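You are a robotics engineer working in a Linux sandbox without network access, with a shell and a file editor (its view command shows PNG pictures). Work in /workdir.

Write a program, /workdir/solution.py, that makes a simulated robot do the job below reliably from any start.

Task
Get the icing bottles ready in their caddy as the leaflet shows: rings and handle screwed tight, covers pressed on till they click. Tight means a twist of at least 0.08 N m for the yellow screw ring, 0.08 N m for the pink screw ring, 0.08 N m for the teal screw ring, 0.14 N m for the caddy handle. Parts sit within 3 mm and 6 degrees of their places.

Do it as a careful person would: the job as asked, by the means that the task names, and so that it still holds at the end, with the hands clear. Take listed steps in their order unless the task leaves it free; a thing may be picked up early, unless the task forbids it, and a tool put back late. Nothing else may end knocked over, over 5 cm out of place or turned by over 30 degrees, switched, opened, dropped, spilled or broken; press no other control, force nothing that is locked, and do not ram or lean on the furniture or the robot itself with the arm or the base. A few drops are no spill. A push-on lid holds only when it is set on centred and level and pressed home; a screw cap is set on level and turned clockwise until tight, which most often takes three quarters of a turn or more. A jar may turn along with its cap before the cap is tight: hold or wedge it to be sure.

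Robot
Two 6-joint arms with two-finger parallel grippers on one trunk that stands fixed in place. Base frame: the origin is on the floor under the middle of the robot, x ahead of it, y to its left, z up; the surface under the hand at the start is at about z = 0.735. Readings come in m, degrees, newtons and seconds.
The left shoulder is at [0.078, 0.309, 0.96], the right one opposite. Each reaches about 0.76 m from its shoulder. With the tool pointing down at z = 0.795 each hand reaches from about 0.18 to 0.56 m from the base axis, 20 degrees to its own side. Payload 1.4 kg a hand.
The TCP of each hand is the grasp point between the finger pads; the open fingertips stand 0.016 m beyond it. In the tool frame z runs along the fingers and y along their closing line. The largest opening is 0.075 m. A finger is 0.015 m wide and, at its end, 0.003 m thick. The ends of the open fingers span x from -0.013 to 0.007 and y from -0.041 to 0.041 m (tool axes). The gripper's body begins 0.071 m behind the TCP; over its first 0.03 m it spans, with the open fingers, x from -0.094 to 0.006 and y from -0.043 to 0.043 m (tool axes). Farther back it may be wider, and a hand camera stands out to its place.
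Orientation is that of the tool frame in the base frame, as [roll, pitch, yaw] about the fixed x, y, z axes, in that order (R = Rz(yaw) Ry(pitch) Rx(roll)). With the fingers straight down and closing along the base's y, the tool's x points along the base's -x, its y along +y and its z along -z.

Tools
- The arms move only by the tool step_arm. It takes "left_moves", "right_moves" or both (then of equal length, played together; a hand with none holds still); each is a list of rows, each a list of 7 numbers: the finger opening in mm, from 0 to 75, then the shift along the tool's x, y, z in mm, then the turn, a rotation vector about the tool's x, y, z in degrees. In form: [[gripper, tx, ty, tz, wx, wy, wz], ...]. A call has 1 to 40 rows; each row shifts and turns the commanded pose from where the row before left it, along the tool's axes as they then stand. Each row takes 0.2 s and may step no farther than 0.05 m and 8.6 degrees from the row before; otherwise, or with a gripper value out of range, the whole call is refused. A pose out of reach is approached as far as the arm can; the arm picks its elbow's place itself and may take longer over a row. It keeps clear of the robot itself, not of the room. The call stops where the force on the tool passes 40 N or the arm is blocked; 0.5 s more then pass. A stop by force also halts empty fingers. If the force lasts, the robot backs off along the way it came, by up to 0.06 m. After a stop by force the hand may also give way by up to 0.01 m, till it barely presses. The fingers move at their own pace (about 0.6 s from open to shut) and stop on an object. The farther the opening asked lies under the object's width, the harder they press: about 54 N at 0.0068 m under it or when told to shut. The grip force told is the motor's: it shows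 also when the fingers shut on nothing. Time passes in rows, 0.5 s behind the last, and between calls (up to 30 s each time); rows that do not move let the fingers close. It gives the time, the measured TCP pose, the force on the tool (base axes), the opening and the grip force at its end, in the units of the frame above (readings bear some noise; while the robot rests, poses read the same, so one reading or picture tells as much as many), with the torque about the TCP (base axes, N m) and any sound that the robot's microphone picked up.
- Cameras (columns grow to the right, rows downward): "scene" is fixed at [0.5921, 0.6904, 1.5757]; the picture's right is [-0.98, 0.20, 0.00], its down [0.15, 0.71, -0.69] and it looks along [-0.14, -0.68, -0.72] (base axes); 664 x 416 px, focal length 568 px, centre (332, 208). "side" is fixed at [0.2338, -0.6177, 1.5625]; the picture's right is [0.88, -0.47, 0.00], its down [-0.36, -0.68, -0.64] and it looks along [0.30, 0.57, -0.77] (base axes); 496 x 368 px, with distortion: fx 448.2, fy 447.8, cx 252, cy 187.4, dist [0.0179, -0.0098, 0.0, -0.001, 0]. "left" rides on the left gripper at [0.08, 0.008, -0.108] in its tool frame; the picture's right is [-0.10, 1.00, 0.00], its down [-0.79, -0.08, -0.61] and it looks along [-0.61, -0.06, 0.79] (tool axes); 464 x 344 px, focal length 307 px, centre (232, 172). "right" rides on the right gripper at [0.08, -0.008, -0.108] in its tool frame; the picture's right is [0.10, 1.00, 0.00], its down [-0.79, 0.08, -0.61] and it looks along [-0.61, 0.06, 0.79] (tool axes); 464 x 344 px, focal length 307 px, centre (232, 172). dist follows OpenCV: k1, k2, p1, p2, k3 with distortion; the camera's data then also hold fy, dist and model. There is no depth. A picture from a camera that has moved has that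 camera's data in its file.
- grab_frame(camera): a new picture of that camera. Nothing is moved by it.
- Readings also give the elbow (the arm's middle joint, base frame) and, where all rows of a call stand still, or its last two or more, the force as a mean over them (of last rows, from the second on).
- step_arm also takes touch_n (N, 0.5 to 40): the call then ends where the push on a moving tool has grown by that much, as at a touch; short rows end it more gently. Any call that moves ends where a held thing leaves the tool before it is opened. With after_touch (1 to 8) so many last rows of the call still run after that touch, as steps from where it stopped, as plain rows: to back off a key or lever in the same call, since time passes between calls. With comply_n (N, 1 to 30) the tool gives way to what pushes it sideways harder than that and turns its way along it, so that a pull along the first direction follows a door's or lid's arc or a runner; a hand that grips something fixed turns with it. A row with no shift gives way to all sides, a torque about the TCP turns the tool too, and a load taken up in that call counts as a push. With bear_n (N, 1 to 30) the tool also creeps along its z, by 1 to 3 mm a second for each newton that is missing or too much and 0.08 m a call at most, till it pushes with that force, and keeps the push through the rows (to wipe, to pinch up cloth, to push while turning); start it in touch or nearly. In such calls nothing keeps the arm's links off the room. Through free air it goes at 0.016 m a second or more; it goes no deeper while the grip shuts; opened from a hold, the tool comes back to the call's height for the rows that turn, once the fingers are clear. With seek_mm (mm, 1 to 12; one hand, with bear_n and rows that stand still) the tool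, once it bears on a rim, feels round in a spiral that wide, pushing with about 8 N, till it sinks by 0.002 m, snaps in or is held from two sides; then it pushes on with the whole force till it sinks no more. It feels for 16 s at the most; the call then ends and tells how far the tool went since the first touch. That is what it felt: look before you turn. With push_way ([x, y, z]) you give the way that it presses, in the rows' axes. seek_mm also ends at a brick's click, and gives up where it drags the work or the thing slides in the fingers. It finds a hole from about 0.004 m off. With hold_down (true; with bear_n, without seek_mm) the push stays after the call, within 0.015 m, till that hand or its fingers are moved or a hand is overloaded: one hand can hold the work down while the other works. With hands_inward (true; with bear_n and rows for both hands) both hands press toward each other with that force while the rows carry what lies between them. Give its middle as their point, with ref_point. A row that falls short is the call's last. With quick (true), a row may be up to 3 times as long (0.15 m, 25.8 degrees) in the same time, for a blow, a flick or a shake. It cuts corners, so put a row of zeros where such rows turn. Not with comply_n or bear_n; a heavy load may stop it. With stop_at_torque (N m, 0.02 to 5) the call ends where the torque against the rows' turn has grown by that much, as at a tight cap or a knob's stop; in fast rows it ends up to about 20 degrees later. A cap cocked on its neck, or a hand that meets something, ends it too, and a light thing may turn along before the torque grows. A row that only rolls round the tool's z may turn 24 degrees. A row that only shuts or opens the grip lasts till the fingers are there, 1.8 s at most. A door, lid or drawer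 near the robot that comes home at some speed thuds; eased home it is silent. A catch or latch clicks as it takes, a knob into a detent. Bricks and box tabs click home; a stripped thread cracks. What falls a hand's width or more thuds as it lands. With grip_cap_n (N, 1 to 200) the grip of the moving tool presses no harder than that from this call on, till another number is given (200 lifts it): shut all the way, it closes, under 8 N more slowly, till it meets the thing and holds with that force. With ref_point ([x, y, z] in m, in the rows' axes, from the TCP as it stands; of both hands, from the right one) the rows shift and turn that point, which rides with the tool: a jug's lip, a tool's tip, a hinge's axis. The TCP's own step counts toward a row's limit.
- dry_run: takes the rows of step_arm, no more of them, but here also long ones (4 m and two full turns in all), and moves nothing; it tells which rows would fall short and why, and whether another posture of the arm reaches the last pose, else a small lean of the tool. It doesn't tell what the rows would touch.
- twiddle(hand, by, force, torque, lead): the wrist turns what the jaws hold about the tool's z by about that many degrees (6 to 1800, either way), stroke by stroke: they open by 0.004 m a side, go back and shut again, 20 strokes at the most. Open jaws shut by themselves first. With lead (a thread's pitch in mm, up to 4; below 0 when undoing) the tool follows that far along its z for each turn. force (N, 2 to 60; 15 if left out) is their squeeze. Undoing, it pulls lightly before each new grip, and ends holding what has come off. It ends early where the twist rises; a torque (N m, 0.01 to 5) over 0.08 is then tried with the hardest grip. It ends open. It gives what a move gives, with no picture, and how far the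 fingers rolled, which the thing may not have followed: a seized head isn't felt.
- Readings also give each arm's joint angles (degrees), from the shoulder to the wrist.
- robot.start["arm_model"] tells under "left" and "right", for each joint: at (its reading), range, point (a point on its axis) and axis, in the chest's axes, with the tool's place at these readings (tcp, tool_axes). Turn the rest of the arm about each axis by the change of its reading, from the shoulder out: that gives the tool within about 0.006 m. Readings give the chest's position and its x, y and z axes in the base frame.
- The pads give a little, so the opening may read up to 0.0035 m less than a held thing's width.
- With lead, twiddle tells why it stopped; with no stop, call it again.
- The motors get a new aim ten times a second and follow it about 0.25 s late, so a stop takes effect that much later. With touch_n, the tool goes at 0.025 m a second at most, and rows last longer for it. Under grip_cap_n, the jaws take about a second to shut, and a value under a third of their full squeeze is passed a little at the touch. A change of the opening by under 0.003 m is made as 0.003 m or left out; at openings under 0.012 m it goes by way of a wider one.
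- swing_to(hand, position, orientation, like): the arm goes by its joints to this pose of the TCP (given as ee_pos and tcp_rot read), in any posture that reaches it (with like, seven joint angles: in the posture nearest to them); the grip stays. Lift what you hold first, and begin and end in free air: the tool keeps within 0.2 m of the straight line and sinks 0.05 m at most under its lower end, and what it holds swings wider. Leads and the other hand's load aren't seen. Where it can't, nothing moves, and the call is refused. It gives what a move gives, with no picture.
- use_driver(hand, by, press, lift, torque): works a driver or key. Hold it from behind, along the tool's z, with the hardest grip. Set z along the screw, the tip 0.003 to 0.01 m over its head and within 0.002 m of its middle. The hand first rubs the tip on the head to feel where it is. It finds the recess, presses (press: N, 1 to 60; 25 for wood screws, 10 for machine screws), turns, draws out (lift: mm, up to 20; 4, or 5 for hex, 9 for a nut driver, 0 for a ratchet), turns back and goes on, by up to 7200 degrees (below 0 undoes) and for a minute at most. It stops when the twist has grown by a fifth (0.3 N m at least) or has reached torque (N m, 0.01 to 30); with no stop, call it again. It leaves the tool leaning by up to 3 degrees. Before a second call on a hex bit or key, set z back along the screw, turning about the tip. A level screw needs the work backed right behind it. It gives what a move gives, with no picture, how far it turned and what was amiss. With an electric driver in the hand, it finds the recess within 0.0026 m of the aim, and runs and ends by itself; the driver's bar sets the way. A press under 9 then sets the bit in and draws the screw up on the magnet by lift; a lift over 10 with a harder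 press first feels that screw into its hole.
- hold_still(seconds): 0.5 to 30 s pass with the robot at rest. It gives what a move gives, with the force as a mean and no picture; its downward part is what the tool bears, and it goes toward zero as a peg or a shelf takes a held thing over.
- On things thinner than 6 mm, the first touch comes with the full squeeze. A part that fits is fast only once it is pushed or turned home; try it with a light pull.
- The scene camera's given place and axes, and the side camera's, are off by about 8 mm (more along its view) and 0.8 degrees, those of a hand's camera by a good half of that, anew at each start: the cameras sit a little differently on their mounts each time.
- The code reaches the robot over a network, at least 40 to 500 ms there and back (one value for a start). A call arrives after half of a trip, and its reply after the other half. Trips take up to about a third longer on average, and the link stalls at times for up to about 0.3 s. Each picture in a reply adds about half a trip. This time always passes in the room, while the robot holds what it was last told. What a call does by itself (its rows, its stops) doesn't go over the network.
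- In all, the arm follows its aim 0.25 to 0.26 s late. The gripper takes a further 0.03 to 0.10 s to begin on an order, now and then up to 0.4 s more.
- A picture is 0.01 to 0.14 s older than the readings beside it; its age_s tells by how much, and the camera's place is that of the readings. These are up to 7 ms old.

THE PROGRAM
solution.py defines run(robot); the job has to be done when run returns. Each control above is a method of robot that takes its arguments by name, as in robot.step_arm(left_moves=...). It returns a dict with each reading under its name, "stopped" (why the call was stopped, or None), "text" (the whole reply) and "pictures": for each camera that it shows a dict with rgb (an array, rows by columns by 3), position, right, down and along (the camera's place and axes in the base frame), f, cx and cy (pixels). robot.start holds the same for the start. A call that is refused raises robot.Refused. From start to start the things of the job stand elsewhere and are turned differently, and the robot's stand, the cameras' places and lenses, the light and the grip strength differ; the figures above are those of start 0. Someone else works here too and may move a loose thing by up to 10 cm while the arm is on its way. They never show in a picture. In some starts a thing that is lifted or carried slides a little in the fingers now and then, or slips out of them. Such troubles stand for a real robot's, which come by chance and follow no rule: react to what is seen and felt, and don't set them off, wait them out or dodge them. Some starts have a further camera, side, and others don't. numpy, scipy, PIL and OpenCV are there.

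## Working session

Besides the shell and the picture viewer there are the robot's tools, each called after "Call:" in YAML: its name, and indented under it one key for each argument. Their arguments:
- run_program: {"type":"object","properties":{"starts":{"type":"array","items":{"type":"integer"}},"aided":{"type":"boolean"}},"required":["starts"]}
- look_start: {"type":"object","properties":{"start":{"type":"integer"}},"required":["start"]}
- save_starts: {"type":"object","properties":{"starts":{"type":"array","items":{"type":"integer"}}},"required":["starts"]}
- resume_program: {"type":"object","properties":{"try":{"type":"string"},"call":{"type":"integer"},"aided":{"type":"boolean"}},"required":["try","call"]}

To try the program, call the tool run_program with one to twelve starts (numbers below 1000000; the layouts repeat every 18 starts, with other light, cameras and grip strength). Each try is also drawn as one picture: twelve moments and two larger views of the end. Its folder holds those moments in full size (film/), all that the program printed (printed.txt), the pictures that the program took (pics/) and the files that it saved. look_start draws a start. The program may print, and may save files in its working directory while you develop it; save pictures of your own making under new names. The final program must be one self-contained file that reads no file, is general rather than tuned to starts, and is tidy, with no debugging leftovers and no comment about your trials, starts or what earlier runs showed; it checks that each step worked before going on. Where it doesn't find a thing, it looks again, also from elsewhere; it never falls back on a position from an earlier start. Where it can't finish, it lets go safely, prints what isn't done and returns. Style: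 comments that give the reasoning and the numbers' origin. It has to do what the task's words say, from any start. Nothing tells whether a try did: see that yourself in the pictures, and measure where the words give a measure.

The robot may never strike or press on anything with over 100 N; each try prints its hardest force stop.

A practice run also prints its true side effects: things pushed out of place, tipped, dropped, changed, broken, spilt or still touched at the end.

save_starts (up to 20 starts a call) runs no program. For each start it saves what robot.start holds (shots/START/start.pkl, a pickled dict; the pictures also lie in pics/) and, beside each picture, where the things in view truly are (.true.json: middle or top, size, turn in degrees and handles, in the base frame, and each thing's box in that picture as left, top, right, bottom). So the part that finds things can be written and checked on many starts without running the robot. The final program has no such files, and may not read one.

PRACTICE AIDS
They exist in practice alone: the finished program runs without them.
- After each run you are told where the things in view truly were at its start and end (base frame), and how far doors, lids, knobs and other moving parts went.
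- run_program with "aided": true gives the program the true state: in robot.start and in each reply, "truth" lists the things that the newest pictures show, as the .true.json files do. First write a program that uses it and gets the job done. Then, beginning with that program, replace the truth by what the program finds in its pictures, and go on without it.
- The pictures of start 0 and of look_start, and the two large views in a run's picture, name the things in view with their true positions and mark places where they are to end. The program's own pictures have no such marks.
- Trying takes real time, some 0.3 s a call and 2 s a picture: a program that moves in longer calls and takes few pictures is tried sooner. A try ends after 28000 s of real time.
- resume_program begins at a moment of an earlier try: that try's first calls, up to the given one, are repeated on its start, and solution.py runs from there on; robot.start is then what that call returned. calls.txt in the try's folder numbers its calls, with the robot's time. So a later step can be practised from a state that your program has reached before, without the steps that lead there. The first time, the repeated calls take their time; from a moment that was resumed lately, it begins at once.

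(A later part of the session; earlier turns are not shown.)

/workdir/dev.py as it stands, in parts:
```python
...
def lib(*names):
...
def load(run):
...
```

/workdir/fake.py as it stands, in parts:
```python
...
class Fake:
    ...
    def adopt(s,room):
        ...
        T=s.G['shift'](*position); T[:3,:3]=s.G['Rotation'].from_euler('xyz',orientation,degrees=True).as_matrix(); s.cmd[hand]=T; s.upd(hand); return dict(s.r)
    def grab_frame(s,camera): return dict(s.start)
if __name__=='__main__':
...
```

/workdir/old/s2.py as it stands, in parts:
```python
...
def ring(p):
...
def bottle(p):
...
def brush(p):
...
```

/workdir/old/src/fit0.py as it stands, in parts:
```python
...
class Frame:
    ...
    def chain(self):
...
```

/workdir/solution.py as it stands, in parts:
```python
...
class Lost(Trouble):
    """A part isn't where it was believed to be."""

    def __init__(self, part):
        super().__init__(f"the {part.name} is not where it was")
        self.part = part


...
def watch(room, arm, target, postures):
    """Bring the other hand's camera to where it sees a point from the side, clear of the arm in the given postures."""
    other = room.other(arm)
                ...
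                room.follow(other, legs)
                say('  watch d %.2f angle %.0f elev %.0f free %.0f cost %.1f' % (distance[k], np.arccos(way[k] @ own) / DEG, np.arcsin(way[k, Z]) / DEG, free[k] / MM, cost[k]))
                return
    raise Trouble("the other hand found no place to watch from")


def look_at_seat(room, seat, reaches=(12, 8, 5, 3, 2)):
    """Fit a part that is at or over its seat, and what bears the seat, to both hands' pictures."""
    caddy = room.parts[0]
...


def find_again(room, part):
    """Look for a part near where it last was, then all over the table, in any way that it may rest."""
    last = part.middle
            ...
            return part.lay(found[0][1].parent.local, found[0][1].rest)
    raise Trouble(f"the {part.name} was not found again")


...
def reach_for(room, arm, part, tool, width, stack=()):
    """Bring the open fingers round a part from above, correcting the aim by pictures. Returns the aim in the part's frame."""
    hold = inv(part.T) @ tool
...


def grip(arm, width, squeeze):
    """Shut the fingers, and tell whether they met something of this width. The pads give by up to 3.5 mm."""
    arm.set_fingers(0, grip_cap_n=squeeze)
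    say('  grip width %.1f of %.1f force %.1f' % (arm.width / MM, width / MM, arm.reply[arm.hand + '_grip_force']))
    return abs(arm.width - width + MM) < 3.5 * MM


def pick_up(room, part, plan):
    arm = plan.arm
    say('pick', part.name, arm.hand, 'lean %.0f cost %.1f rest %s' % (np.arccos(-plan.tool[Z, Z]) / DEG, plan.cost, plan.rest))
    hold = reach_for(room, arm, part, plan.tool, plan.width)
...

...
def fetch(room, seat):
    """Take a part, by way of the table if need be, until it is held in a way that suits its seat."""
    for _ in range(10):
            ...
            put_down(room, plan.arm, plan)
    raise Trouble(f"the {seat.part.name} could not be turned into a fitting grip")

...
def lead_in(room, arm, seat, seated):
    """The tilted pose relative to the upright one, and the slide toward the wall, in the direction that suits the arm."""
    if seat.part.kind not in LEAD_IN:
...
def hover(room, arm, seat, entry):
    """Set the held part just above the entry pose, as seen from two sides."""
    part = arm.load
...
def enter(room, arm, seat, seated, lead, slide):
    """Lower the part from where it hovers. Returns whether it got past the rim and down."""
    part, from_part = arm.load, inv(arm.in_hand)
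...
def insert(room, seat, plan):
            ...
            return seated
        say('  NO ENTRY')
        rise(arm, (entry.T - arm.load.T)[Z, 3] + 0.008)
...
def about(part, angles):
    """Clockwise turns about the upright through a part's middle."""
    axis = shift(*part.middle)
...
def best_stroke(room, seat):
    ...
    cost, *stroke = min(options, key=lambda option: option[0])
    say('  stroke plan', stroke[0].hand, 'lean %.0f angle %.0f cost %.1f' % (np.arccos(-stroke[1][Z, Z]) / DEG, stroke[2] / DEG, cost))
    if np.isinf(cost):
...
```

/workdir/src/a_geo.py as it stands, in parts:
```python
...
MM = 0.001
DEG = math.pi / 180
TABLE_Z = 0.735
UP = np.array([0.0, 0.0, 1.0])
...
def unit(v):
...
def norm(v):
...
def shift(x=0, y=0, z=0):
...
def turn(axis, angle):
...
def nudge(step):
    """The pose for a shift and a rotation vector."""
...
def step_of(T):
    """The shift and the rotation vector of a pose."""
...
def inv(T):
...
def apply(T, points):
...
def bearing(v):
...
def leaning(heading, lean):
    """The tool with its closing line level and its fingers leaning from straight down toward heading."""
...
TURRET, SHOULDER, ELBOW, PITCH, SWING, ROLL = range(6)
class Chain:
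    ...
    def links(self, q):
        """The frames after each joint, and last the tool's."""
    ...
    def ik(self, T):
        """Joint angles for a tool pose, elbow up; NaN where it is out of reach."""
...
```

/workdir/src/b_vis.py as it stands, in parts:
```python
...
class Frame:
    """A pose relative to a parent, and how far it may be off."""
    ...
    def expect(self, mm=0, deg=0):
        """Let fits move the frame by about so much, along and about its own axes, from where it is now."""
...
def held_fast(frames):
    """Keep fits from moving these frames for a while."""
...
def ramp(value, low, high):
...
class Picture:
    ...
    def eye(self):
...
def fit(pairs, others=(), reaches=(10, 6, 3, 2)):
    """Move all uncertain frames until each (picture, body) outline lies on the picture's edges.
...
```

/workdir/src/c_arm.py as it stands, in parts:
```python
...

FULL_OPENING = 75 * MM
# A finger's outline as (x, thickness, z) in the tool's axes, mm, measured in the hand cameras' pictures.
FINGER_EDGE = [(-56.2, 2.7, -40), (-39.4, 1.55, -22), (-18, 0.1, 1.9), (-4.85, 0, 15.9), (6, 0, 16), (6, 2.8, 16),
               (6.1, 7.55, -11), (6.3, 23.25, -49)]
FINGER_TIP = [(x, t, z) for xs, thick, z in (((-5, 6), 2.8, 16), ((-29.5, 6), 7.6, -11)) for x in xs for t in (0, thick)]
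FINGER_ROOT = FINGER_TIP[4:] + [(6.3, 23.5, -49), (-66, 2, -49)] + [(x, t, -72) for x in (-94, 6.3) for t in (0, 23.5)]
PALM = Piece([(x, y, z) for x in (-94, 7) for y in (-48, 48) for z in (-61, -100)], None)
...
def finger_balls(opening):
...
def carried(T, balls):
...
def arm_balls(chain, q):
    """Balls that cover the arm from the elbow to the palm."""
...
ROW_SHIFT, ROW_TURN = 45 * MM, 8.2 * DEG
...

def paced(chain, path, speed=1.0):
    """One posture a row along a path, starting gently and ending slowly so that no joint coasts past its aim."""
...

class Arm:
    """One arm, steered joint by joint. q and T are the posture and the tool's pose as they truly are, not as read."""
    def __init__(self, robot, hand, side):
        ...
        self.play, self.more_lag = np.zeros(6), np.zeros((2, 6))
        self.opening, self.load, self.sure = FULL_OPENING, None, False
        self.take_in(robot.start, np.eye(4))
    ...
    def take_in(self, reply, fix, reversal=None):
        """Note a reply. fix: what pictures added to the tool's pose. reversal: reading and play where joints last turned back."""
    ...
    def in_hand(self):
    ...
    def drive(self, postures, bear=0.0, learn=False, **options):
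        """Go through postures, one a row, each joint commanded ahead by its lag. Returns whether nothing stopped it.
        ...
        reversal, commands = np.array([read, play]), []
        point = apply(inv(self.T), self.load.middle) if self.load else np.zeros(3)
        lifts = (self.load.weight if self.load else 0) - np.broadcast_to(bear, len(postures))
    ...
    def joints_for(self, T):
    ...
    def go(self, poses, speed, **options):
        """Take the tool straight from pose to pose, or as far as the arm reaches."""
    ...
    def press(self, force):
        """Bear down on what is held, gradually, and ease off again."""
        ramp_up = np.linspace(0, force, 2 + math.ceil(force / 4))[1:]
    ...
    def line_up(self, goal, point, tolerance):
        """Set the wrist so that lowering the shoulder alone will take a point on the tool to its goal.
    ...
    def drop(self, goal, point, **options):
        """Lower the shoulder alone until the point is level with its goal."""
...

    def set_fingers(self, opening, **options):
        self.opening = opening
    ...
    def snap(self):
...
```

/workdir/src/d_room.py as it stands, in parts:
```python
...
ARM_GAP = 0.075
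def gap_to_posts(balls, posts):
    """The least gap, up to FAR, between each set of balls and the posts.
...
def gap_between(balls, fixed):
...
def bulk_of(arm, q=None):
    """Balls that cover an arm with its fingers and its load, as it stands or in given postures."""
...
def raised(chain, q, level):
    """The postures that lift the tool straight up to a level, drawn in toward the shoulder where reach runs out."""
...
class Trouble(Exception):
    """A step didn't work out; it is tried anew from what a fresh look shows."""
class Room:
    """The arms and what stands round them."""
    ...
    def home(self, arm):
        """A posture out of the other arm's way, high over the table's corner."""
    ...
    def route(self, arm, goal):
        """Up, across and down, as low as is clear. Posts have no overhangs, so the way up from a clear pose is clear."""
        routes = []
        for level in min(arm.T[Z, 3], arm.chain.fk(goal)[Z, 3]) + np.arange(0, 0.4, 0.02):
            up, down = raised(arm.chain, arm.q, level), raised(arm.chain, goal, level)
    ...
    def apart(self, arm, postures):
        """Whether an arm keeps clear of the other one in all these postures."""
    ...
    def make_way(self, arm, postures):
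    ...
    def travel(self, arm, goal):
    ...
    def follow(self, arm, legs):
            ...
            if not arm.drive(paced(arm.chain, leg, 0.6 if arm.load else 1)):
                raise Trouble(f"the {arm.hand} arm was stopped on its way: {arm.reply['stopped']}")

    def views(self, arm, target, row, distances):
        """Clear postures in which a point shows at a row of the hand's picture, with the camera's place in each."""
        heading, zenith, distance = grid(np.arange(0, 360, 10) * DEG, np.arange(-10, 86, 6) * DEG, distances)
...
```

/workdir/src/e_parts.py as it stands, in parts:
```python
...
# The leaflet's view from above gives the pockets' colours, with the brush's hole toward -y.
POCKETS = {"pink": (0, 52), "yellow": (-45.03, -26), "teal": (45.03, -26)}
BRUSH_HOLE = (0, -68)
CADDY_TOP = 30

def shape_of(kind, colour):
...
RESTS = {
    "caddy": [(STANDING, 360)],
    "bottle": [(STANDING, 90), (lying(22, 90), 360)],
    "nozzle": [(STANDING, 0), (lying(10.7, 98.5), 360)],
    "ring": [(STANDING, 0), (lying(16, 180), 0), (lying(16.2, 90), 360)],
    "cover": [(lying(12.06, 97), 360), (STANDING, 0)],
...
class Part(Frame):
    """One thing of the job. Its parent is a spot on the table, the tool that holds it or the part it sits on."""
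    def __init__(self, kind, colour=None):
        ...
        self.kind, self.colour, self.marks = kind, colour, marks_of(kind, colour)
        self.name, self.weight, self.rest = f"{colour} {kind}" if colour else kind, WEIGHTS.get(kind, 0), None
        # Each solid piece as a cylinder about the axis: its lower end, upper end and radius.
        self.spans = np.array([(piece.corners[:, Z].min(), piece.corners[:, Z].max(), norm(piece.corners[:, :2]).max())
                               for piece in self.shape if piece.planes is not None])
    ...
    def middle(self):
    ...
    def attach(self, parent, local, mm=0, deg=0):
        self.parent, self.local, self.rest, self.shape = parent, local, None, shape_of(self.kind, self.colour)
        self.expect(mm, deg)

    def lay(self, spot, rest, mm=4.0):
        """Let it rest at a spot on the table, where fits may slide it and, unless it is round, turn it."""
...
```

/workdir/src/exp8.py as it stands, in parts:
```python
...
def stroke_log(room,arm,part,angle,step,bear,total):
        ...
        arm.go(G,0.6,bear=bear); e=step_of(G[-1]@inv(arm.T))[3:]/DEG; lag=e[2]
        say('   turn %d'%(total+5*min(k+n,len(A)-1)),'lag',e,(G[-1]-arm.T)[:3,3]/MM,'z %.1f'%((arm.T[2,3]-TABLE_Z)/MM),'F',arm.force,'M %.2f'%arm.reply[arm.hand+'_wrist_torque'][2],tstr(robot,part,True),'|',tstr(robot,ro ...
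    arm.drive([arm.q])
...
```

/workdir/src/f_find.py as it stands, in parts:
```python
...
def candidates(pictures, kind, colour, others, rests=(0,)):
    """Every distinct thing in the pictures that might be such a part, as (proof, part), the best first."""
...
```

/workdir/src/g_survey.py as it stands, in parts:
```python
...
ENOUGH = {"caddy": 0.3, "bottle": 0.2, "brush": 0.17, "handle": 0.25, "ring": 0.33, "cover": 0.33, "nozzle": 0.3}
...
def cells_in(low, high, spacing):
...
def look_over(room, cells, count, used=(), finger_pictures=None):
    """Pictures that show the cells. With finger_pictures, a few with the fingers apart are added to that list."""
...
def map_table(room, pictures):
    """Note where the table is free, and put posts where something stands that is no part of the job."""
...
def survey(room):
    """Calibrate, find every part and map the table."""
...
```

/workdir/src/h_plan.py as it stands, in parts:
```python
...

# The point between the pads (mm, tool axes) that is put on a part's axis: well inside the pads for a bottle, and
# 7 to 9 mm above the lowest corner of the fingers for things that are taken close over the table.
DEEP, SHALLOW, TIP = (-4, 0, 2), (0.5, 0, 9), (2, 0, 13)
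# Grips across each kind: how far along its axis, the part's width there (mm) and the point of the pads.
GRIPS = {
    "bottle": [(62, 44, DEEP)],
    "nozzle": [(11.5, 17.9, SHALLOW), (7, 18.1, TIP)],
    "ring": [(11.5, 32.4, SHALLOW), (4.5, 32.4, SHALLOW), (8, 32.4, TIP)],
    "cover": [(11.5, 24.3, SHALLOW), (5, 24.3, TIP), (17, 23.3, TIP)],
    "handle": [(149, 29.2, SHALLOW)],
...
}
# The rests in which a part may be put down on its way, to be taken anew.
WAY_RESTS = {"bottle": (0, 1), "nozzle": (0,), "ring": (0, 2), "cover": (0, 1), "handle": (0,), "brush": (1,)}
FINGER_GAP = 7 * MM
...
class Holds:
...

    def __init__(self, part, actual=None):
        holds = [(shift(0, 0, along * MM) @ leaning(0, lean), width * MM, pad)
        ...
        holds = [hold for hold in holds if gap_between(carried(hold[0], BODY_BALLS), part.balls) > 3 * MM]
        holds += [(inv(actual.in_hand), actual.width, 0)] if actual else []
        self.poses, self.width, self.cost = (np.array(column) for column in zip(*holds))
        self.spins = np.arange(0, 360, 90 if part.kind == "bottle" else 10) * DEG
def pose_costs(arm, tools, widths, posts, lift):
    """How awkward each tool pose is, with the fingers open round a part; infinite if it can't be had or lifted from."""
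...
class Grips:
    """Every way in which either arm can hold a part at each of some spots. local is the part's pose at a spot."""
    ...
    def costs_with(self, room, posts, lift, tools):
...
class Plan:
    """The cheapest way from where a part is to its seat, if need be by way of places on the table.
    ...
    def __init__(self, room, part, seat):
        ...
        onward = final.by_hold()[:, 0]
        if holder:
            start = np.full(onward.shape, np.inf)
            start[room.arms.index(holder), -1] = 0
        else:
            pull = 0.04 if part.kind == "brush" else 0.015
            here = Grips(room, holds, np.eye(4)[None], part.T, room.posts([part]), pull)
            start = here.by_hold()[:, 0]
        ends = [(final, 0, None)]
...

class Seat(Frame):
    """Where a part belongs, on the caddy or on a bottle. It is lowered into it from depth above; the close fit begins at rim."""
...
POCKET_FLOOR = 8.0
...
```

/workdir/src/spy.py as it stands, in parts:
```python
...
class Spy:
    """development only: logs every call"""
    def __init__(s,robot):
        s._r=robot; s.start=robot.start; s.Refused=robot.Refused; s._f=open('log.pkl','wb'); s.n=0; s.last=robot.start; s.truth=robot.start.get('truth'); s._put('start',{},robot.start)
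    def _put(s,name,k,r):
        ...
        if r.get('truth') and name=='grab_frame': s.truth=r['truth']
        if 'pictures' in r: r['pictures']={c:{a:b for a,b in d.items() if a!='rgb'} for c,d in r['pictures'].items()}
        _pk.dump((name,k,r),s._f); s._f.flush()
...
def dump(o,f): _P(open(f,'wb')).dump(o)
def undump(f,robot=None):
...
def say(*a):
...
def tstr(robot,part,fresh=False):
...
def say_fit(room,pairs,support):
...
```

```bash
cd /workdir; mkdir -p old/src_015; cp src/*.py old/src_015/
python3 - <<'E'
p='src/c_arm.py'; s=open(p).read()
old=s[s.index("def paced("):s.index("class Arm:")]
new='''def stretch(chain, q):
    """How far the wrist is from the arm's upright axis, in units of 0.33 m."""
    return norm((chain.links(q)[3] - chain.base)[..., :2, 3]) / 0.33


def paced(chain, path, speed=1.0):
    """One posture a row along a path, starting gently and ending slowly so that no joint coasts past its aim."""
    frames = chain.links(path)
    steps = step_of(inv(frames[6][:-1]) @ frames[6][1:])
    joint_steps = np.abs(np.diff(path, axis=0)) / (10 * DEG)
    # A stretched arm has more inertia and swings on after a stop, so its big joints go slower.
    big = np.maximum(norm(np.diff(frames[3][:, :3, 3], axis=0)) / ROW_SHIFT, joint_steps[:, :PITCH].max(1) / 1.5)
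    rows = np.max([norm(steps[:, :3]) / ROW_SHIFT, norm(steps[:, 3:]) / ROW_TURN, joint_steps.max(1),
                   big * stretch(chain, path[1:]) ** 2 * min(1, 1.5 * speed)], 0)
    run = np.r_[0, np.cumsum(rows + 1e-9)]
    for n in range(1, 400):
        k = np.arange(n)
        strides = np.minimum(0.9 * speed, np.minimum(0.3 * 2.0 ** np.minimum(k, 9), 0.04 * 2.3 ** np.minimum(k[::-1], 9)))
        if strides.sum() >= run[-1]:
            break
    at = np.cumsum(strides) / strides.sum() * run[-1]
    return np.column_stack([np.interp(at, run, joint) for joint in path.T])


'''
s=s.replace(old,new)
s=s.replace("point = apply(inv(self.T), self.load.middle) if self.load else np.zeros(3)","point = apply(inv(self.T), self.load.middle) if self.load else PADS")
s=s.replace("FULL_OPENING = 75 * MM\n","""FULL_OPENING = 75 * MM
# The point between the pads (mm, tool axes) that is put on a part's axis: well inside the pads for a bottle, and
# 7 to 9 mm above the lowest corner of the fingers for things that are taken close over the table.
DEEP, SHALLOW, TIP = (-4, 0, 2), (0.5, 0, 9), (2, 0, 13)
PADS = np.multiply(SHALLOW, MM)
""")
s=s.replace('''    def set_fingers(''','''    def settle(self):
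        """Wait until the arm has stopped swinging."""
        for _ in range(4):
            before = self.T
            self.take_in(self.robot.hold_still(seconds=0.5), self.tool.local, (self.read, self.play))
            if norm((self.T - before)[:3, 3]) < 0.5 * MM:
                break

    def set_fingers(''')
s=s.replace('''        """Bear down on what is held, gradually, and ease off again."""''','''        """Bear down on what is between the pads, gradually, and ease off again."""''')
open(p,'w').write(s)

p='src/d_room.py'; s=open(p).read()
s=s.replace('''on its way: {arm.reply['stopped']}")
''','''on its way: {arm.reply['stopped']}")
        if stretch(arm.chain, arm.q) > 1.25:
            arm.settle()
''')
s=s.replace('''        routes = []
        for level''','''        if np.isnan(goal).any():
            raise Trouble(f"the {arm.hand} arm doesn't reach there")
        routes = []
        for level''')
open(p,'w').write(s)

p='src/e_parts.py'; s=open(p).read()
s=s.replace('''        self.parent, self.local, self.rest, self.shape = parent, local, None, shape_of(self.kind, self.colour)
        self.expect(mm, deg)
''','''        self.parent, self.local, self.rest = parent, local, None
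        self.shape = [piece for piece in self.shape if piece.look]
        self.expect(mm, deg)

    def shade(self):
        """Near the hand white turns grey or black, so from now on any edge counts."""
        for piece in self.shape:
            piece.look = "any" if piece.look == "white" else piece.look
''')
s=s.replace("POCKETS = {","POCKETS = {",1).replace("CADDY_TOP = 30","# The caddy is a disc on 3 mm feet; its pockets are 22 mm deep.\nCADDY_TOP, POCKET_FLOOR = 30, 8")
open(p,'w').write(s)

p='src/h_plan.py'; s=open(p).read()
s=s.replace(s[s.index("# The point between the pads"):s.index("# Grips across each kind")],"")
s=s.replace('''        holds += [(inv(actual.in_hand), actual.width, 0)] if actual else []
''','''        if holder:
            # A part that is held as planned but for a few millimetres can go where it was planned to.
            planned = inv(shift(*PADS) @ part.local)
            slip = step_of(inv(shift(*PADS)) @ part.parent.local)
            near = norm(slip[:3]) < 6 * MM and norm(slip[3:]) < 12 * DEG
            holds += [(planned, holder.width, 8 if near else 60), (inv(holder.in_hand), holder.width, 0)]
''').replace("def __init__(self, part, actual=None):","def __init__(self, part, holder=None):")
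s=s.replace("start[room.arms.index(holder), -1] = 0","start[room.arms.index(holder), -2:] = 0")
s=s.replace('''            here = Grips(room, holds, np.eye(4)[None], part.T, room.posts([part]), pull)
''','''            beneath = seat.stack if part.rest is None else []
            here = Grips(room, holds, np.eye(4)[None], part.T, room.posts([part] + beneath), pull)
''')
s=s[:s.index("class Seat(")]+'''# For each kind, in mm over the foot of what bears it: where its foot comes to rest when it is set on, the top of what it
# has to be lowered past, and where the close fit begins.
LEVELS = {"bottle": (POCKET_FLOOR, CADDY_TOP, CADDY_TOP), "nozzle": (94, 102, 102), "ring": (92, 127.7, 95),
          "cover": (100.5, 127.7, 108), "handle": (35.4, 42, 42), "brush": (POCKET_FLOOR, CADDY_TOP, CADDY_TOP)}
# The threads: how far they turn from being set on to their end (deg), and how far they draw the part down (mm).
THREADS = {"ring": (1695, 8.6), "handle": (1440, 5.4)}
FIRST_STROKE = 50 * DEG


class Seat(Frame):
    """Where a part belongs, on the caddy or on a bottle. It is lowered into it from depth above; the close fit begins at rim.

    stack is what stands beneath it. fast tells that the part needs no more screwing or pressing.
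    """

    def __init__(self, part, parent, at=(0, 0), stack=()):
        level, top, rim = np.multiply(LEVELS[part.kind], MM)
        super().__init__(shift(*np.multiply(at, MM), level), parent)
        self.part, self.depth, self.rim, self.stack = part, top - level, rim - level, list(stack)
        self.thread, self.travel = np.multiply(THREADS.get(part.kind, (0, 0)), (DEG, MM))
        self.turned, self.fast = 0.0, False

    @property
    def filled(self):
        return self.part.parent is self

    def grips(self, room, holds):
        """The fingers have to stay above the part's foot, and a hand near level can't be lined up by its wrist."""
        fingers = carried(holds.poses, finger_balls(0.02))
        upright = (-holds.poses[:, Z, Z] > (-0.1 if self.part.kind == "handle" else 0.4)) & (np.abs(holds.poses[:, Z, Y]) < 0.2)
        allowed = upright & ((fingers[..., Z] - fingers[..., 3]).min(1) > 0.5 * MM)
        posts, lift = room.posts([self.part] + self.stack), self.depth + 0.01
        grips = Grips(room, holds, self.T[None], np.eye(4), posts, lift, allowed)
        if self.thread:
            # What is screwed on gets its first turn in the same grip, so that the thread has it when the fingers open.
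            for angle in (FIRST_STROKE / 2, FIRST_STROKE):
                turned = self.T @ turn(Z, -angle) @ inv(self.T) @ grips.tools
                grips.cost = np.maximum(grips.cost, grips.costs_with(room, posts, 0, turned))
        return grips


def seats_in_order(parts):
    """The leaflet's steps: bottles, nozzles, rings, covers, handle, brush. Nozzles and covers fit any bottle."""
    kinds = {kind: [part for part in parts if part.kind == kind] for kind in RESTS}
    caddy, bottles = kinds["caddy"][0], {part.colour: part for part in kinds["bottle"]}
    # The far bottle is served first, while nothing yet stands on those before it.
    colours = sorted(bottles, key=lambda colour: -apply(caddy.T, np.r_[POCKETS[colour], 0] * MM)[X])
    seats = [Seat(bottles[colour], caddy, POCKETS[colour]) for colour in colours]
    stacks = [[bottles[colour]] for colour in colours]
    for layer in (kinds["nozzle"], sorted(kinds["ring"], key=lambda ring: colours.index(ring.colour)), kinds["cover"]):
        for part, stack in zip(layer, stacks):
            seats.append(Seat(part, stack[0], stack=stack))
            stack.append(part)
    return seats + [Seat(kinds["handle"][0], caddy), Seat(kinds["brush"][0], caddy, BRUSH_HOLE)]


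'''
open(p,'w').write(s)
E
cat > src/i_work.py <<'E'
# ---------------------------------------------------------------- looking at the work

class Lost(Trouble):
    """A part isn't where it was believed to be."""

    def __init__(self, part):
        super().__init__(f"the {part.name} is not where it was")
        self.part = part


# An outline that is in its right place is mostly borne out by 0.25 to 0.7; on the bare table by under 0.1.
BORNE_OUT, REFUTED = 0.17, 0.09


def examine(room, pictures, parts, reaches=(12, 8, 5, 3, 2)):
    """Fit parts to pictures. Returns for each how well its outline is borne out, 0 to 1; 0.2 if it is out of sight."""
    pairs = [(pic, part) for part in parts for pic in pictures]
    support = fit(pairs, room.parts + [arm.tool for arm in room.arms], reaches)
    say_fit(room, pairs, support)
    points = np.reshape([(s.sum(), len(s)) for s in support], (len(parts), -1, 2)).sum(1)
    return dict(zip(parts, (points[:, 0] + 2) / (points[:, 1] + 10)))


def watch(room, arm, target, postures):
    """Bring the other hand's camera to where it sees a point from the side, clear of the arm in the given postures."""
    other = room.other(arm)
    other.opening = FULL_OPENING
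    q, eyes = room.views(other, target, 120, np.arange(0.18, 0.56, 0.03))
    moves = 0.4 * np.abs(q - other.q).max(1) + 0.7
    seen = apply(inv(other.T @ other.camera.local), target)
    if other.width > 0.07 and (np.abs(seen[:2] * 307 - np.array([0, -45]) * seen[Z]) < np.array([45, 45]) * seen[Z]).all():
        q, eyes, moves = np.vstack([q, other.q]), np.vstack([eyes, apply(other.T, other.camera.local[:3, 3])]), np.r_[moves, 0]
    distance, way = norm(eyes - target), unit(eyes - target)
    line = np.concatenate([target + way[:, None] * np.arange(0.035, 0.2, 0.012)[:, None], np.zeros((len(q), 14, 1))], 2)
    hand = np.vstack([arm_balls(arm.chain, arm.q), carried(arm.T, finger_balls(arm.width))])
    free = np.minimum(gap_to_posts(line, room.posts()), gap_between(line, hand))
    own = unit(apply(arm.T, arm.camera.local[:3, 3]) - target)
    cost = distance / 0.1 + 3 * (way @ own) ** 2 + 6 * (way[:, Z] - 0.4) ** 2 + 4 * ramp(-free, -0.02, 0.005) + moves
    busy = bulk_of(arm, postures).reshape(-1, 4)
    for k in np.argsort(cost)[:1500]:
        balls = bulk_of(other, q[k])
        if (norm(balls[:, None, :3] - busy[:, :3]) - balls[:, 3:] - busy[:, 3]).min() > ARM_GAP:
            legs = room.route(other, q[k]) if moves[k] else []
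            if all(room.apart(other, leg) for leg in legs):
                say('  watch d %.2f angle %.0f elev %.0f free %.0f cost %.1f' % (distance[k], np.arccos(way[k] @ own) / DEG, np.arcsin(way[k, Z]) / DEG, free[k] / MM, cost[k]), len(legs))
                return room.follow(other, legs)
    raise Trouble("the other hand found no place to watch from")


def look_at_seat(room, seat, reaches=(12, 8, 5, 3, 2)):
    """Fit a part that is at or over its seat, and what bears the seat, to both hands' pictures."""
    caddy = room.parts[0]
    caddy.parent.expect((1, 1, 0.2), (0, 0, 0.6))
    return examine(room, [arm.snap() for arm in room.arms], [seat.part, caddy] + seat.stack, reaches)


def borne_by(part, base):
    """Whether a part is the base or sits on it, directly or by way of others."""
    return part is base or isinstance(part, Frame) and borne_by(part.parent, base)


def find_again(room, part):
    """Look for a part near where it last was, then all over the table, in any way that it may rest."""
    last = part.middle
    riders = [other for other in room.parts if borne_by(other, part)]
    others = [other for other in room.parts if other not in riders and all(other is not arm.load for arm in room.arms)]
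    # Until it is found it may stand anywhere within the 10 cm by which things get moved.
    room.doubts = [(*last[:2], *last[:2], 0.1 + part.width / 2, top_of(riders))]
    pictures = []
    for low, high, count in ((last - 0.13, last + 0.13, 4), (last - 0.16, last + 0.16, 4), ((0.2, -0.5), (0.79, 0.51), 14)):
        pictures += look_over(room, cells_in(low, high, 0.03), count, [pic.eye for pic in pictures])
        with held_fast(pic.frame.parent for pic in pictures):
            found = candidates(pictures, part.kind, part.colour, others, range(len(RESTS[part.kind])))
        say('  find', part.name, [('%.2f' % s, p.rest, p.middle / MM) for s, p in found[:3]], tstr(room.arms[0].robot, part))
        # What the map has as a fixture isn't it, and a find far off has to be a clear one.
        found = [(score - 0.15 * ramp(norm(find.middle - last), 0.15, 0.3), find) for score, find in found
                 if part.kind == "brush" or gap_to_posts(np.r_[find.middle[:2], TABLE_Z, 0][None], room.fixtures) > 0]
        score, find = max(found, key=lambda entry: entry[0], default=(0, None))
        if score > ENOUGH[part.kind]:
            room.doubts, part.fresh = [], True
            return part.lay(find.parent.local, find.rest)
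    raise Trouble(f"the {part.name} was not found again")


# ---------------------------------------------------------------- taking and leaving parts

# A cover is pressed home by friction, and the handle is carried by its end, so these get the hardest grip (N).
SQUEEZE = {"bottle": 30, "nozzle": 30, "ring": 25, "cover": 50, "handle": 50, "brush": 30}


def above(arm, T, distance):
    return raised(arm.chain, arm.chain.ik(T), T[Z, 3] + distance)


def rise(arm, distance):
    path = raised(arm.chain, arm.q, arm.T[Z, 3] + distance)
    return len(path) > 1 and arm.drive(paced(arm.chain, path, 0.5))


def top_of(parts):
    return max(post[5] for part in parts for post in part.posts)


def reach_for(room, arm, part, tool, width, stack=()):
    """Bring the open fingers round a part from above, correcting the aim by pictures. Returns the aim in the part's frame."""
    hold = inv(part.T) @ tool
    arm.opening = width + 2 * FINGER_GAP
    path = above(arm, tool, top_of([part, *stack]) - tool[Z, 3] + 0.03)
    room.make_way(arm, path)
    room.travel(arm, path[-1])
    part.shade()
    for first in (True, False):
        if part.rest is not None:
            part.parent.expect((2, 2, 0.3), part.parent.sigma[3:] / DEG)
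        support = examine(room, [arm.snap()], [part, *stack], (12, 8, 5, 3, 2) if first else (6, 4, 2))[part]
        # What was found only just now, or sits in the caddy, gets the benefit of the doubt.
        if support < (BORNE_OUT if first and part.rest is not None and not part.fresh else REFUTED):
            raise Lost(part)
        if first:
            arm.go(shift(0, 0, 8 * MM) @ part.T @ hold, 0.4, learn=True)
    part.fresh = False
    arm.line_up(part.T @ hold, PADS, 1.2 * MM)
    arm.drop(shift(0, 0, -MM) @ part.T @ hold, PADS)
    say('  at', (part.T @ hold - arm.T)[:3, 3] / MM, arm.force)
    return hold


def grip(arm, width, squeeze):
    """Shut the fingers, and tell whether they met something of this width. The pads give by up to 3.5 mm."""
    arm.set_fingers(0, grip_cap_n=squeeze)
    if squeeze > 24 or abs(arm.width - width + MM) > 2 * MM: say('  grip width %.1f of %.1f force %.1f' % (arm.width / MM, width / MM, arm.reply[arm.hand + '_grip_force']))
    return abs(arm.width - width + MM) < 3.5 * MM


def pick_up(room, seat, plan):
    arm, part = plan.arm, seat.part
    say('pick', part.name, arm.hand, 'lean %.0f cost %.1f rest %s' % (np.arccos(-plan.tool[Z, Z]) / DEG, plan.cost, plan.rest))
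    hold = reach_for(room, arm, part, plan.tool, plan.width, seat.stack if part.rest is None else [])
    if not grip(arm, plan.width, SQUEEZE[part.kind]):
        raise Lost(part)
    # The pads centre the part and square it up; it keeps only its offset in their plane.
    pads = shift(*PADS)
    offset = step_of(inv(arm.T @ pads) @ part.T @ hold @ pads) * (1, 0, 1, 0, 1, 0)
    part.attach(Frame(pads @ nudge(offset), arm.tool), inv(hold @ pads))
    arm.load, arm.load_width = part, arm.width
    rise(arm, 0.05)
    look_in_hand(room, arm)


def loosen(arm):
    """Let the next fit slide and swivel the held part between the pads, if it is still there."""
    if arm.width < arm.load_width - 5 * MM:
        raise Lost(arm.load)
    arm.load.parent.expect((2.5, 0.3, 2.5), (0.7, 4, 0.7))


def look_in_hand(room, arm):
    """Find how the held part sits between the pads. It may have slid, so a poor fit is tried again from farther off."""
    part, picture = arm.load, arm.snap()
    loosen(arm)
    best = examine(room, [picture], [part])[part], part.parent.local
    if best[0] < 0.25:
        start = part.parent.local
        for step in np.vstack([np.eye(6), -np.eye(6)])[[0, 2, 4, 6, 8, 10]] * np.repeat([5 * MM, 12 * DEG], 3):
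            part.parent.local = start @ nudge(step)
            loosen(arm)
            best = max(best, (examine(room, [picture], [part])[part] - 0.05, part.parent.local), key=lambda entry: entry[0])
        part.parent.local = best[1]
    say('  in hand', step_of(inv(shift(*PADS)) @ part.parent.local) / U6, 'width %.1f' % (arm.width / MM), '%.2f' % best[0])


def open_fingers(arm):
    arm.set_fingers(min(FULL_OPENING, arm.width + 2 * FINGER_GAP))


def withdraw(arm, parts):
    rise(arm, top_of(parts) - arm.T[Z, 3] + 0.035)


def put_down(room, arm, plan):
    part = arm.load
    room.travel(arm, above(arm, plan.tool, 0.018)[-1])
    look_in_hand(room, arm)
    goal = plan.then @ inv(arm.in_hand)
    arm.go([shift(0, 0, 6 * MM) @ goal, shift(0, 0, -3 * MM) @ goal], 0.15)
    say('  put down', step_of(part.T @ inv(plan.then))[3:] / DEG, (part.T - plan.then)[:3, 3] / MM, arm.force)
    lies = RESTS[part.kind][plan.rest][0][X, Z] > 0.5
    part.lay(shift(*part.T[:2, 3], TABLE_Z) @ turn(Z, bearing(part.T[:3, Z if lies else X])), plan.rest)
    arm.load = None
    open_fingers(arm)
    withdraw(arm, [part])
    if examine(room, [arm.snap()], [part])[part] < REFUTED:
        raise Lost(part)


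def fetch(room, seat):
    """Take a part, by way of the table if need be, until it is held in a way that suits its seat."""
    for _ in range(10):
        plan = Plan(room, seat.part, seat)
        if not plan.arm.load:
            pick_up(room, seat, plan)
        elif plan.rest is None:
            return plan
        else:
            put_down(room, plan.arm, plan)
    raise Trouble(f"the {seat.part.name} could not be turned into a fitting grip")


# ---------------------------------------------------------------- setting a part into its seat

# The fits leave under 1 mm of play and have no chamfer, and the arm lands up to 3 mm off. So these parts go in tilted (deg),
# with the low edge of the foot (mm from the axis) set back (mm) from the wall that it will be slid against.
LEAD_IN = {"bottle": (9, 26.5, 4.5), "brush": (12, 5.5, 2.5), "nozzle": (10, 8.3, -2.2)}
# Where to aim (mm, ahead and to the left of the hand) on each try, in case the pictures are off in the same way each time.
AIMS = [(0, 0), (0, 0), (-1.5, 0), (1.5, 0), (0, 1.5), (0, -1.5)]


def lead_in(room, arm, seat, heading):
    """The tilted pose relative to the upright one, and the slide toward the wall, in the direction that suits the arm."""
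    if seat.part.kind not in LEAD_IN:
        return np.eye(4), np.eye(4)
    tilt, edge, back = LEAD_IN[seat.part.kind]
    # A bottle leads with a corner. Round parts tilt about the closing line, round which they are also least surely known.
    ways = turn(Z, np.arange(45, 360, 90) * DEG if seat.part.kind == "bottle" else heading + np.array([math.pi, 0]))
    leads = ways @ shift((edge - back) * MM) @ turn(Y, tilt * DEG) @ shift(-edge * MM) @ inv(ways)
    tools = seat.T @ shift(0, 0, seat.rim) @ leads @ inv(arm.in_hand)
    costs = pose_costs(arm, tools, np.full(len(ways), arm.width), room.posts([seat.part] + seat.stack), 0.015)
    slides = ways @ shift(back * MM) @ inv(ways)
    # On meeting something a leaning hand gives way forward, which helps a slide that goes forward too.
    best = (costs - 300 * (inv(turn(Z, heading)) @ slides)[:, X, 3] * (seat.part.kind != "bottle")).argmin()
    say('  lead', best, costs)
    return leads[best], slides[best]


def hover(room, arm, seat, entry):
    """Set the held part just above the entry pose, as seen from two sides."""
    part, caddy = arm.load, room.parts[0]
    for last in (False, False, False, True):
        loosen(arm)
        support = look_at_seat(room, seat)
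        if support[caddy] < REFUTED:
            raise Lost(caddy)
        if support[part] < BORNE_OUT:
            look_in_hand(room, arm)
        off = step_of(inv(entry.T) @ part.T)
        say('  over', off / U6, 'grip', part.parent.offset() / U6)
        if last or norm(off[:2]) < 3 * MM and 3 * MM < off[Z] < 12 * MM and norm(off[3:]) < 1.5 * DEG:
            return
        arm.go(shift(0, 0, 7 * MM) @ entry.T @ inv(arm.in_hand), 0.3, learn=True)


def enter(room, arm, seat, aim, lead, slide):
    """Lower the part from where it hovers. Returns whether it got past the rim and down."""
    part, from_part = arm.load, inv(arm.in_hand)

    def tool(level, pose=np.eye(4)):
        return seat.T @ aim @ shift(0, 0, level) @ pose @ from_part

    if seat.depth > seat.rim:
        # The nozzle's cone leads the way.
        arm.go(tool(seat.rim + 6 * MM), 0.15, learn=True)
    elif part.kind != "bottle":
        foot = arm.in_hand[:3, 3]
        ok = arm.line_up(tool(seat.rim - MM, lead), foot, 0.5 * MM)
        arm.drop(tool(seat.rim - 3 * MM, lead), foot)
        say('  dropped', ok, step_of(inv(seat.T @ shift(0, 0, seat.rim) @ lead) @ part.T) / U6, arm.force, tstr(arm.robot, part, True))
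    if part.kind in LEAD_IN:
        if part.kind == "bottle":
            arm.go([tool(seat.rim + 2 * MM, lead), tool(seat.rim - 4 * MM, lead)], 0.1)
        arm.go([tool(seat.rim - 5 * MM, slide @ slide @ lead), tool(max(seat.rim - 11 * MM, -MM), slide)], 0.15)
        say('  slid', step_of(inv(seat.T) @ part.T) / U6, arm.force, tstr(arm.robot, part, True))
        if (part.T - seat.T)[Z, 3] > seat.rim - 1.5 * MM:
            return False
    arm.go(tool(-2 * MM), 0.1)
    arm.press(3)
    say('  entered', step_of(inv(seat.T) @ part.T) / U6, arm.force, tstr(arm.robot, part, True))
    loosen(arm)
    look_at_seat(room, seat, (6, 4, 2))
    off = step_of(inv(seat.T) @ part.T)
    say('  seen', off / U6)
    return off[Z] < {"ring": 6 * MM, "cover": 6 * MM}.get(part.kind, seat.rim * 0.55) and norm(off[:2]) < 4 * MM


def insert(room, seat, plan):
    """Carry the held part to its seat and set it in. The fingers stay shut."""
    arm, part = plan.arm, seat.part
    seat.local = seat.local @ turn(Z, bearing((inv(seat.T) @ plan.then)[:3, X]))
    heading = bearing((inv(seat.T) @ plan.tool)[:3, Y]) - math.pi / 2
    lead, slide = lead_in(room, arm, seat, heading)
    entry = Frame(shift(0, 0, seat.depth) @ lead, seat)
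    path = np.vstack([above(arm, plan.tool, seat.depth + 0.06)[::2], above(arm, entry.T @ inv(arm.in_hand), 0.018)])
    room.make_way(arm, path)
    room.travel(arm, path[-1])
    watch(room, arm, apply(seat.T, UP * (seat.depth + 0.012)), path)
    for ahead, left in np.multiply(AIMS, MM):
        hover(room, arm, seat, entry)
        if enter(room, arm, seat, turn(Z, heading) @ shift(ahead, left) @ turn(Z, -heading), lead, slide):
            part.attach(seat, np.eye(4), 0.6, (0.7, 0.7, 1.5 * (part.kind == "bottle")))
            arm.load, seat.turned, seat.fast = None, 0.0, not seat.thread and part.kind != "cover"
            return
        say('  NO ENTRY')
        rise(arm, (entry.T - part.T)[Z, 3] + 0.008)
    raise Trouble(f"the {part.name} did not go in")


# ---------------------------------------------------------------- screwing and pressing

# With this squeeze (N) the pads slip at about 0.3 N m: over twice what is asked, and under the 0.4 N m that turns the caddy.
TWIST_SQUEEZE = {"ring": 15, "handle": 22}
# A running thread reads as under 0.1 N m, one at its end as 0.2 to 0.35.
TIGHT = 0.16
# A cover clicks at 20 to 25 N.
PRESSES = (22, 26, 30, 34)


def about(part, angles):
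    """Clockwise turns about the upright through a part's middle."""
    axis = shift(*part.middle)
    return axis @ turn(Z, -np.asarray(angles)) @ inv(axis)


def regrip(room, seat):
    """Put open fingers round a part in its seat, where the hand can turn it farthest with ease. Returns arm, hold and angle."""
    part = seat.part
    along, width, pad = GRIPS[part.kind][0]
    headings, options = np.arange(180, -180, -5) * DEG, []
    posts, grip_point = room.posts([part] + seat.stack), apply(part.T, UP * along * MM)
    for arm in room.arms:
        for lean in np.arange(0, 61, 5) * DEG:
            tools = shift(*grip_point) @ leaning(headings, lean) @ shift(*np.multiply(pad, -MM))
            cost = pose_costs(arm, tools, np.full(len(tools), width * MM), posts, 0.02)
            for steps in (6, 10, 14, 18, 24, 30) if seat.thread else (1,):
                worst = np.lib.stride_tricks.sliding_window_view(cost, steps + 1).max(1)
                options.append((worst.min() + 30 / steps, arm, tools[worst.argmin()], steps * 5 * DEG))
    cost, arm, tool, angle = min(options, key=lambda option: option[0])
    say('  regrip', arm.hand, 'lean %.0f angle %.0f cost %.1f' % (np.arccos(-tool[Z, Z]) / DEG, angle / DEG, cost))
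    if np.isinf(cost):
        raise Trouble(f"no way was found to grip the {part.name} in its place")
    room.make_way(arm, arm.chain.ik(about(part, np.linspace(0, angle, 8)) @ tool))
    return arm, reach_for(room, arm, part, tool, width * MM, seat.stack), angle


def stroke(arm, seat, angle):
    """Turn the gripped part by an angle, or until it is tight. Near the thread's end it goes in short bits.

    Pads that slip on for over 60 degrees creep off the part, so two bits in a row against the stop are all it gets.
    """
    part, start, done, hard = seat.part, arm.T, 0.0, False
    while done < angle - DEG and not seat.fast:
        bit = min(angle - done, 20 * DEG if hard else max(20 * DEG, seat.thread - 40 * DEG - seat.turned))
        turns = about(part, np.linspace(done, done + bit, 2 + int(bit / (5 * DEG)))[1:])
        goals = shift(0, 0, (arm.T - start)[Z, 3]) @ turns @ start
        if not arm.go(goals, 0.8, bear=2):
            raise Trouble(f"turning the {part.name} was stopped: {arm.reply['stopped']}")
        done, seat.turned = done + bit, seat.turned + bit
        part.local = part.prior = shift(*part.local[:2, 3], -seat.travel * min(1, seat.turned / seat.thread))
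        # The twist shows in the wrist's torque, and in how far the soft wrist trails: 0.15 N m a degree.
        trail = step_of(arm.T @ inv(goals[-1]))[5]
        twist = (arm.reply[arm.hand + "_wrist_torque"][Z] + 0.15 * trail / DEG) / 2
        say('   turn %.0f trail %.1f M %.2f twist %.2f' % (seat.turned / DEG, trail / DEG, arm.reply[arm.hand + "_wrist_torque"][Z], twist), (goals[-1] - arm.T)[:3, 3] / MM, tstr(arm.robot, part, True), tstr(arm.robot, seat.parent, True)[-17:], arm.reply.get('heard') or '')
        seat.fast, hard = hard and twist > TIGHT, twist > TIGHT
    arm.drive([arm.q])
    return done


def screw(room, seat):
    part = seat.part
    arm, hold, angle = regrip(room, seat)
    give_up = max(seat.turned, seat.thread) + 400 * DEG
    while not seat.fast:
        if seat.turned > give_up or not grip(arm, GRIPS[part.kind][0][1] * MM, TWIST_SQUEEZE[part.kind]):
            raise Trouble(f"the {part.name} did not come tight")
        done = stroke(arm, seat, angle)
        open_fingers(arm)
        if not seat.fast:
            arm.go(about(part, np.linspace(done, 0, 16)[1:]) @ part.T @ hold, 1.0, learn=True)
    return arm


def press_home(arm, seat):
    """Press the gripped cover down, harder each time, until it clicks."""
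    start = arm.T
    for force in PRESSES:
        arm.press(force)
        say('   press', force, (arm.T - start)[:3, 3] / MM, step_of(arm.T @ inv(start))[3:] / DEG, tstr(arm.robot, seat.part, True), arm.reply.get('heard'), arm.reply['stopped'])
        seat.fast = any(word in str(arm.reply.get("heard")) for word in ("snap", "click"))
        if seat.fast or arm.stopped:
            break
        arm.go(shift(0, 0, (arm.T - start)[Z, 3]) @ start, 0.1)


E
cat > src/j_job.py <<'E'
# ---------------------------------------------------------------- the job

def inspect(room, arm, seat):
    """Check from two sides that a part sits in its seat. One that only perches there is noted as loose, to be taken again."""
    part = seat.part
    watch(room, arm, part.middle, arm.q[None])
    meant, play = part.local, part.sigma
    part.expect(3, (4, 4, 4 * (part.kind == "bottle")))
    support = look_at_seat(room, seat)[part]
    off = step_of(inv(meant) @ part.local)
    say('  final', off / U6, '%.2f' % support, tstr(arm.robot, part, True))
    amiss = support < REFUTED or off[Z] > 4 * MM or norm(off[:2]) > 4 * MM or norm(off[3:]) > 9 * DEG
    if amiss and not seat.thread and part.kind != "cover":
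        part.attach(Frame(part.T), np.eye(4), 1, (2, 2, 0))
        raise Lost(part) if support < REFUTED else Trouble(f"the {part.name} sits askew")
    part.local = part.prior = meant
    part.sigma = play
    if amiss and seat.thread:
        seat.fast = False
        raise Trouble(f"the {part.name} stopped short of its thread's end")


def mount(room, seat):
    """Put one part into its seat and make it fast, going on from however far that has got."""
    part, arm = seat.part, None
    if not seat.filled:
        plan = fetch(room, seat)
        arm = plan.arm
        insert(room, seat, plan)
        if seat.thread:
            room.make_way(arm, arm.joints_for(about(part, np.linspace(0, FIRST_STROKE, 4)) @ arm.T))
            stroke(arm, seat, FIRST_STROKE)
        elif not seat.fast:
            press_home(arm, seat)
        open_fingers(arm)
        withdraw(arm, [part] + seat.stack)
    if not seat.fast:
        if seat.thread:
            arm = screw(room, seat)
        else:
            arm = regrip(room, seat)[0]
            if grip(arm, GRIPS[part.kind][0][1] * MM, SQUEEZE[part.kind]):
                press_home(arm, seat)
            open_fingers(arm)
        withdraw(arm, [part] + seat.stack)
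    if not seat.fast:
        raise Trouble(f"the {part.name} did not click")
    inspect(room, arm or min(room.arms, key=lambda arm: norm(arm.T[:3, 3] - part.middle)), seat)


def recover(room, trouble):
    """After a trouble: see what the hands really hold, and find what has gone missing."""
    lost = [trouble.part] if isinstance(trouble, Lost) else []
    for arm in room.arms:
        if arm.load:
            arm.set_fingers(0)
            if arm.width < arm.load_width - 5 * MM:
                part, arm.load = arm.load, None
                lost = [part.lay(shift(*part.middle[:2], TABLE_Z), 0)] + [other for other in lost if other is not part]
        if not arm.load and arm.opening == 0 and arm.width > 3 * MM:
            open_fingers(arm)
    for part in lost:
        if part.rest is not None or not isinstance(part.parent, Seat):
            find_again(room, part)


def persist(room, seat):
    """Mount a part, trying anew after each trouble."""
    trouble = None
    for _ in range(8):
        try:
            if trouble:
                recover(room, trouble)
            return mount(room, seat)
        except Trouble as new_trouble:
            trouble = new_trouble
            say('TROUBLE', trouble, [a.reply['stopped'] for a in room.arms], tstr(room.arms[0].robot, seat.part, True))
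    raise trouble


def stand_down(room):
    """Set down what is still held, and take both hands clear of the work."""
    for arm in room.arms:
        try:
            room.travel(arm, room.home(arm))
        except Trouble as trouble:
            print(trouble)


def run(robot):
    room, seats = Room(robot), None
    robot = say_begin(room)
    try:
        missing = survey(room)
        if missing:
            raise Trouble("not found: " + ", ".join(missing))
        seats = seats_in_order(room.parts)
        while seats:
            say_step(room, seats)
            persist(room, seats[0])
            seats.pop(0)
        print("Done: every part is in its place, screwed tight or clicked on.")
    except Trouble as trouble:
        print(f"Not done: {', '.join(seat.part.name for seat in seats) if seats else 'anything'}; {trouble}.")
    stand_down(room)
E
python3 - <<'E'
p='/workdir/src/e_parts.py'; s=open(p).read()
s=s.replace("WEIGHTS.get(kind, 0), None\n","WEIGHTS.get(kind, 0), None\n        self.fresh = False\n")
open(p,'w').write(s)
p='/workdir/src/c_arm.py'; s=open(p).read()
s=s.replace("self.opening, self.load, self.sure = FULL_OPENING, None, False","self.opening, self.load, self.load_width, self.sure = FULL_OPENING, None, 0.0, False")
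open(p,'w').write(s)
p='/workdir/src/j_job.py'; s=open(p).read()
s=s.replace("    robot = say_begin(room)\n","")
open(p,'w').write(s)
E
cat > src/go.py <<'E'
def say_step(room,seats):
    robot=room.arms[0].robot; i=14-len(seats); room.seats=seats
    if i==0: say('survey errors',*[tstr_all(robot,p) for p in room.parts])
    dump(room,'ck%02d_%d.pkl'%(i,robot.n)); say('== step',i,seats[0].part.name,'t %.0f'%robot.last['time_s'],'call',robot.n)
def tstr_all(robot,part):
    T=[t for t in robot.seen.values() if tname(t)==part.name]
    return '%.0f'%(min(norm((part.middle-t['centre'])[:2]) for t in T)/MM) if T else '-'
_run=run
def run(robot):
    try: _run(Spy(robot))
    except Exception as e: say(_tb.format_exc()); print(repr(e))
E
python3 - <<'E'
p='/workdir/src/spy.py'; s=open(p).read()
s=s.replace("s.n=0; s.last","s.n=0; s.seen={}; s.last")
s=s.replace("        if 'pictures' in r: r['pictures']=","        for t in r.get('truth') or []:\n            if s.n<140: s.seen[t['name'],tuple(t['centre'])]=t\n        if 'pictures' in r: r['pictures']=")
open(p,'w').write(s)
p='/workdir/fake.py'; s=open(p).read()
s=s.replace("    def grab_frame(","    def hold_still(s,seconds): s.t+=0.7; return dict(s.r)\n    def grab_frame(")
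open(p,'w').write(s)
E
cat > r5.py <<'E'
from replay import *
G=lib('spy','go'); globals().update({k:v for k,v in G.items() if not k.startswith('__') and k not in('load','runs')})
os.chdir('/workdir/tmp'); f=Fake(G,0); f.truth=None; f.r['time_s']=0; f.seen={}
room,pics=undump('/workdir/runs/011_start%s/survey.pkl'%sys.argv[1],f); room.doubts=[]
room.parts=[Part(p.kind,p.colour).lay(p.parent.local,p.rest) for p in room.parts]; map_table(room,pics); f.adopt(room)
def examine(room,pictures,parts,reaches=None):
    pairs=[(p,b) for b in parts for p in pictures]; fit(pairs,room.parts,()); return {p:1 for p in parts}
G['examine']=examine
def grip(arm,width,sq): arm.set_fingers(width); return True
G['grip']=grip; f.r.update({h+'_grip_force':0 for h in('left','right')}); G['dump']=lambda *a:0; f.r['heard']='snap'
_stroke=G['stroke']
def stroke(arm,seat,angle):
    f.r[arm.hand+'_wrist_torque']=[0,0,0.5*(seat.turned>seat.thread)]; return _stroke(arm,seat,angle)
G['stroke']=stroke; G['Room']=lambda r:room; G['survey']=lambda r:[]
G['_run'](f); print(f.t,f.n)
E
time python3 r5.py 0; grep -E "step|TROU|regrip|pick" tmp/say.txt | cut -c1-150
```

```text
Done: every part is in its place, screwed tight or clicked on.
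1857.7000000002358 628
== step 0 pink bottle t 0 call 0
pick pink bottle left lean 36 cost 2.3 rest None
== step 1 yellow bottle t 63 call 21
pick yellow bottle left lean 12 cost 0.7 rest None
== step 2 teal bottle t 114 call 41
pick teal bottle left lean 12 cost 0.9 rest None
== step 3 nozzle t 173 call 62
pick nozzle right lean 36 cost 1.9 rest None
== step 4 nozzle t 232 call 82
pick nozzle right lean 44 cost 2.9 rest None
== step 5 nozzle t 297 call 103
pick nozzle left lean 32 cost 1.5 rest None
== step 6 pink ring t 354 call 123
pick pink ring right lean 36 cost 1.9 rest None
  regrip left lean 35 angle 120 cost 2.3
== step 7 yellow ring t 676 call 232
pick yellow ring right lean 28 cost 1.4 rest None
  regrip left lean 10 angle 150 cost 1.3
== step 8 teal ring t 971 call 325
pick teal ring right lean 16 cost 0.7 rest None
  regrip left lean 20 angle 150 cost 1.6
== step 9 cover t 1262 call 417
pick cover right lean 33 cost 4.5 rest None
== step 10 cover t 1322 call 437
pick cover right lean 33 cost 4.4 rest None
== step 11 cover t 1382 call 457
pick cover right lean 33 cost 3.1 rest None
== step 12 handle t 1470 call 491
pick handle left lean 17 cost 5.7 rest 0
pick handle left lean 31 cost 2.4 rest None
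  regrip left lean 30 angle 120 cost 2.1
== step 13 brush t 1791 call 605
pick brush left lean 4 cost 0.9 rest None
real	0m22.003s
user	0m21.537s
sys	0m0.418s
```

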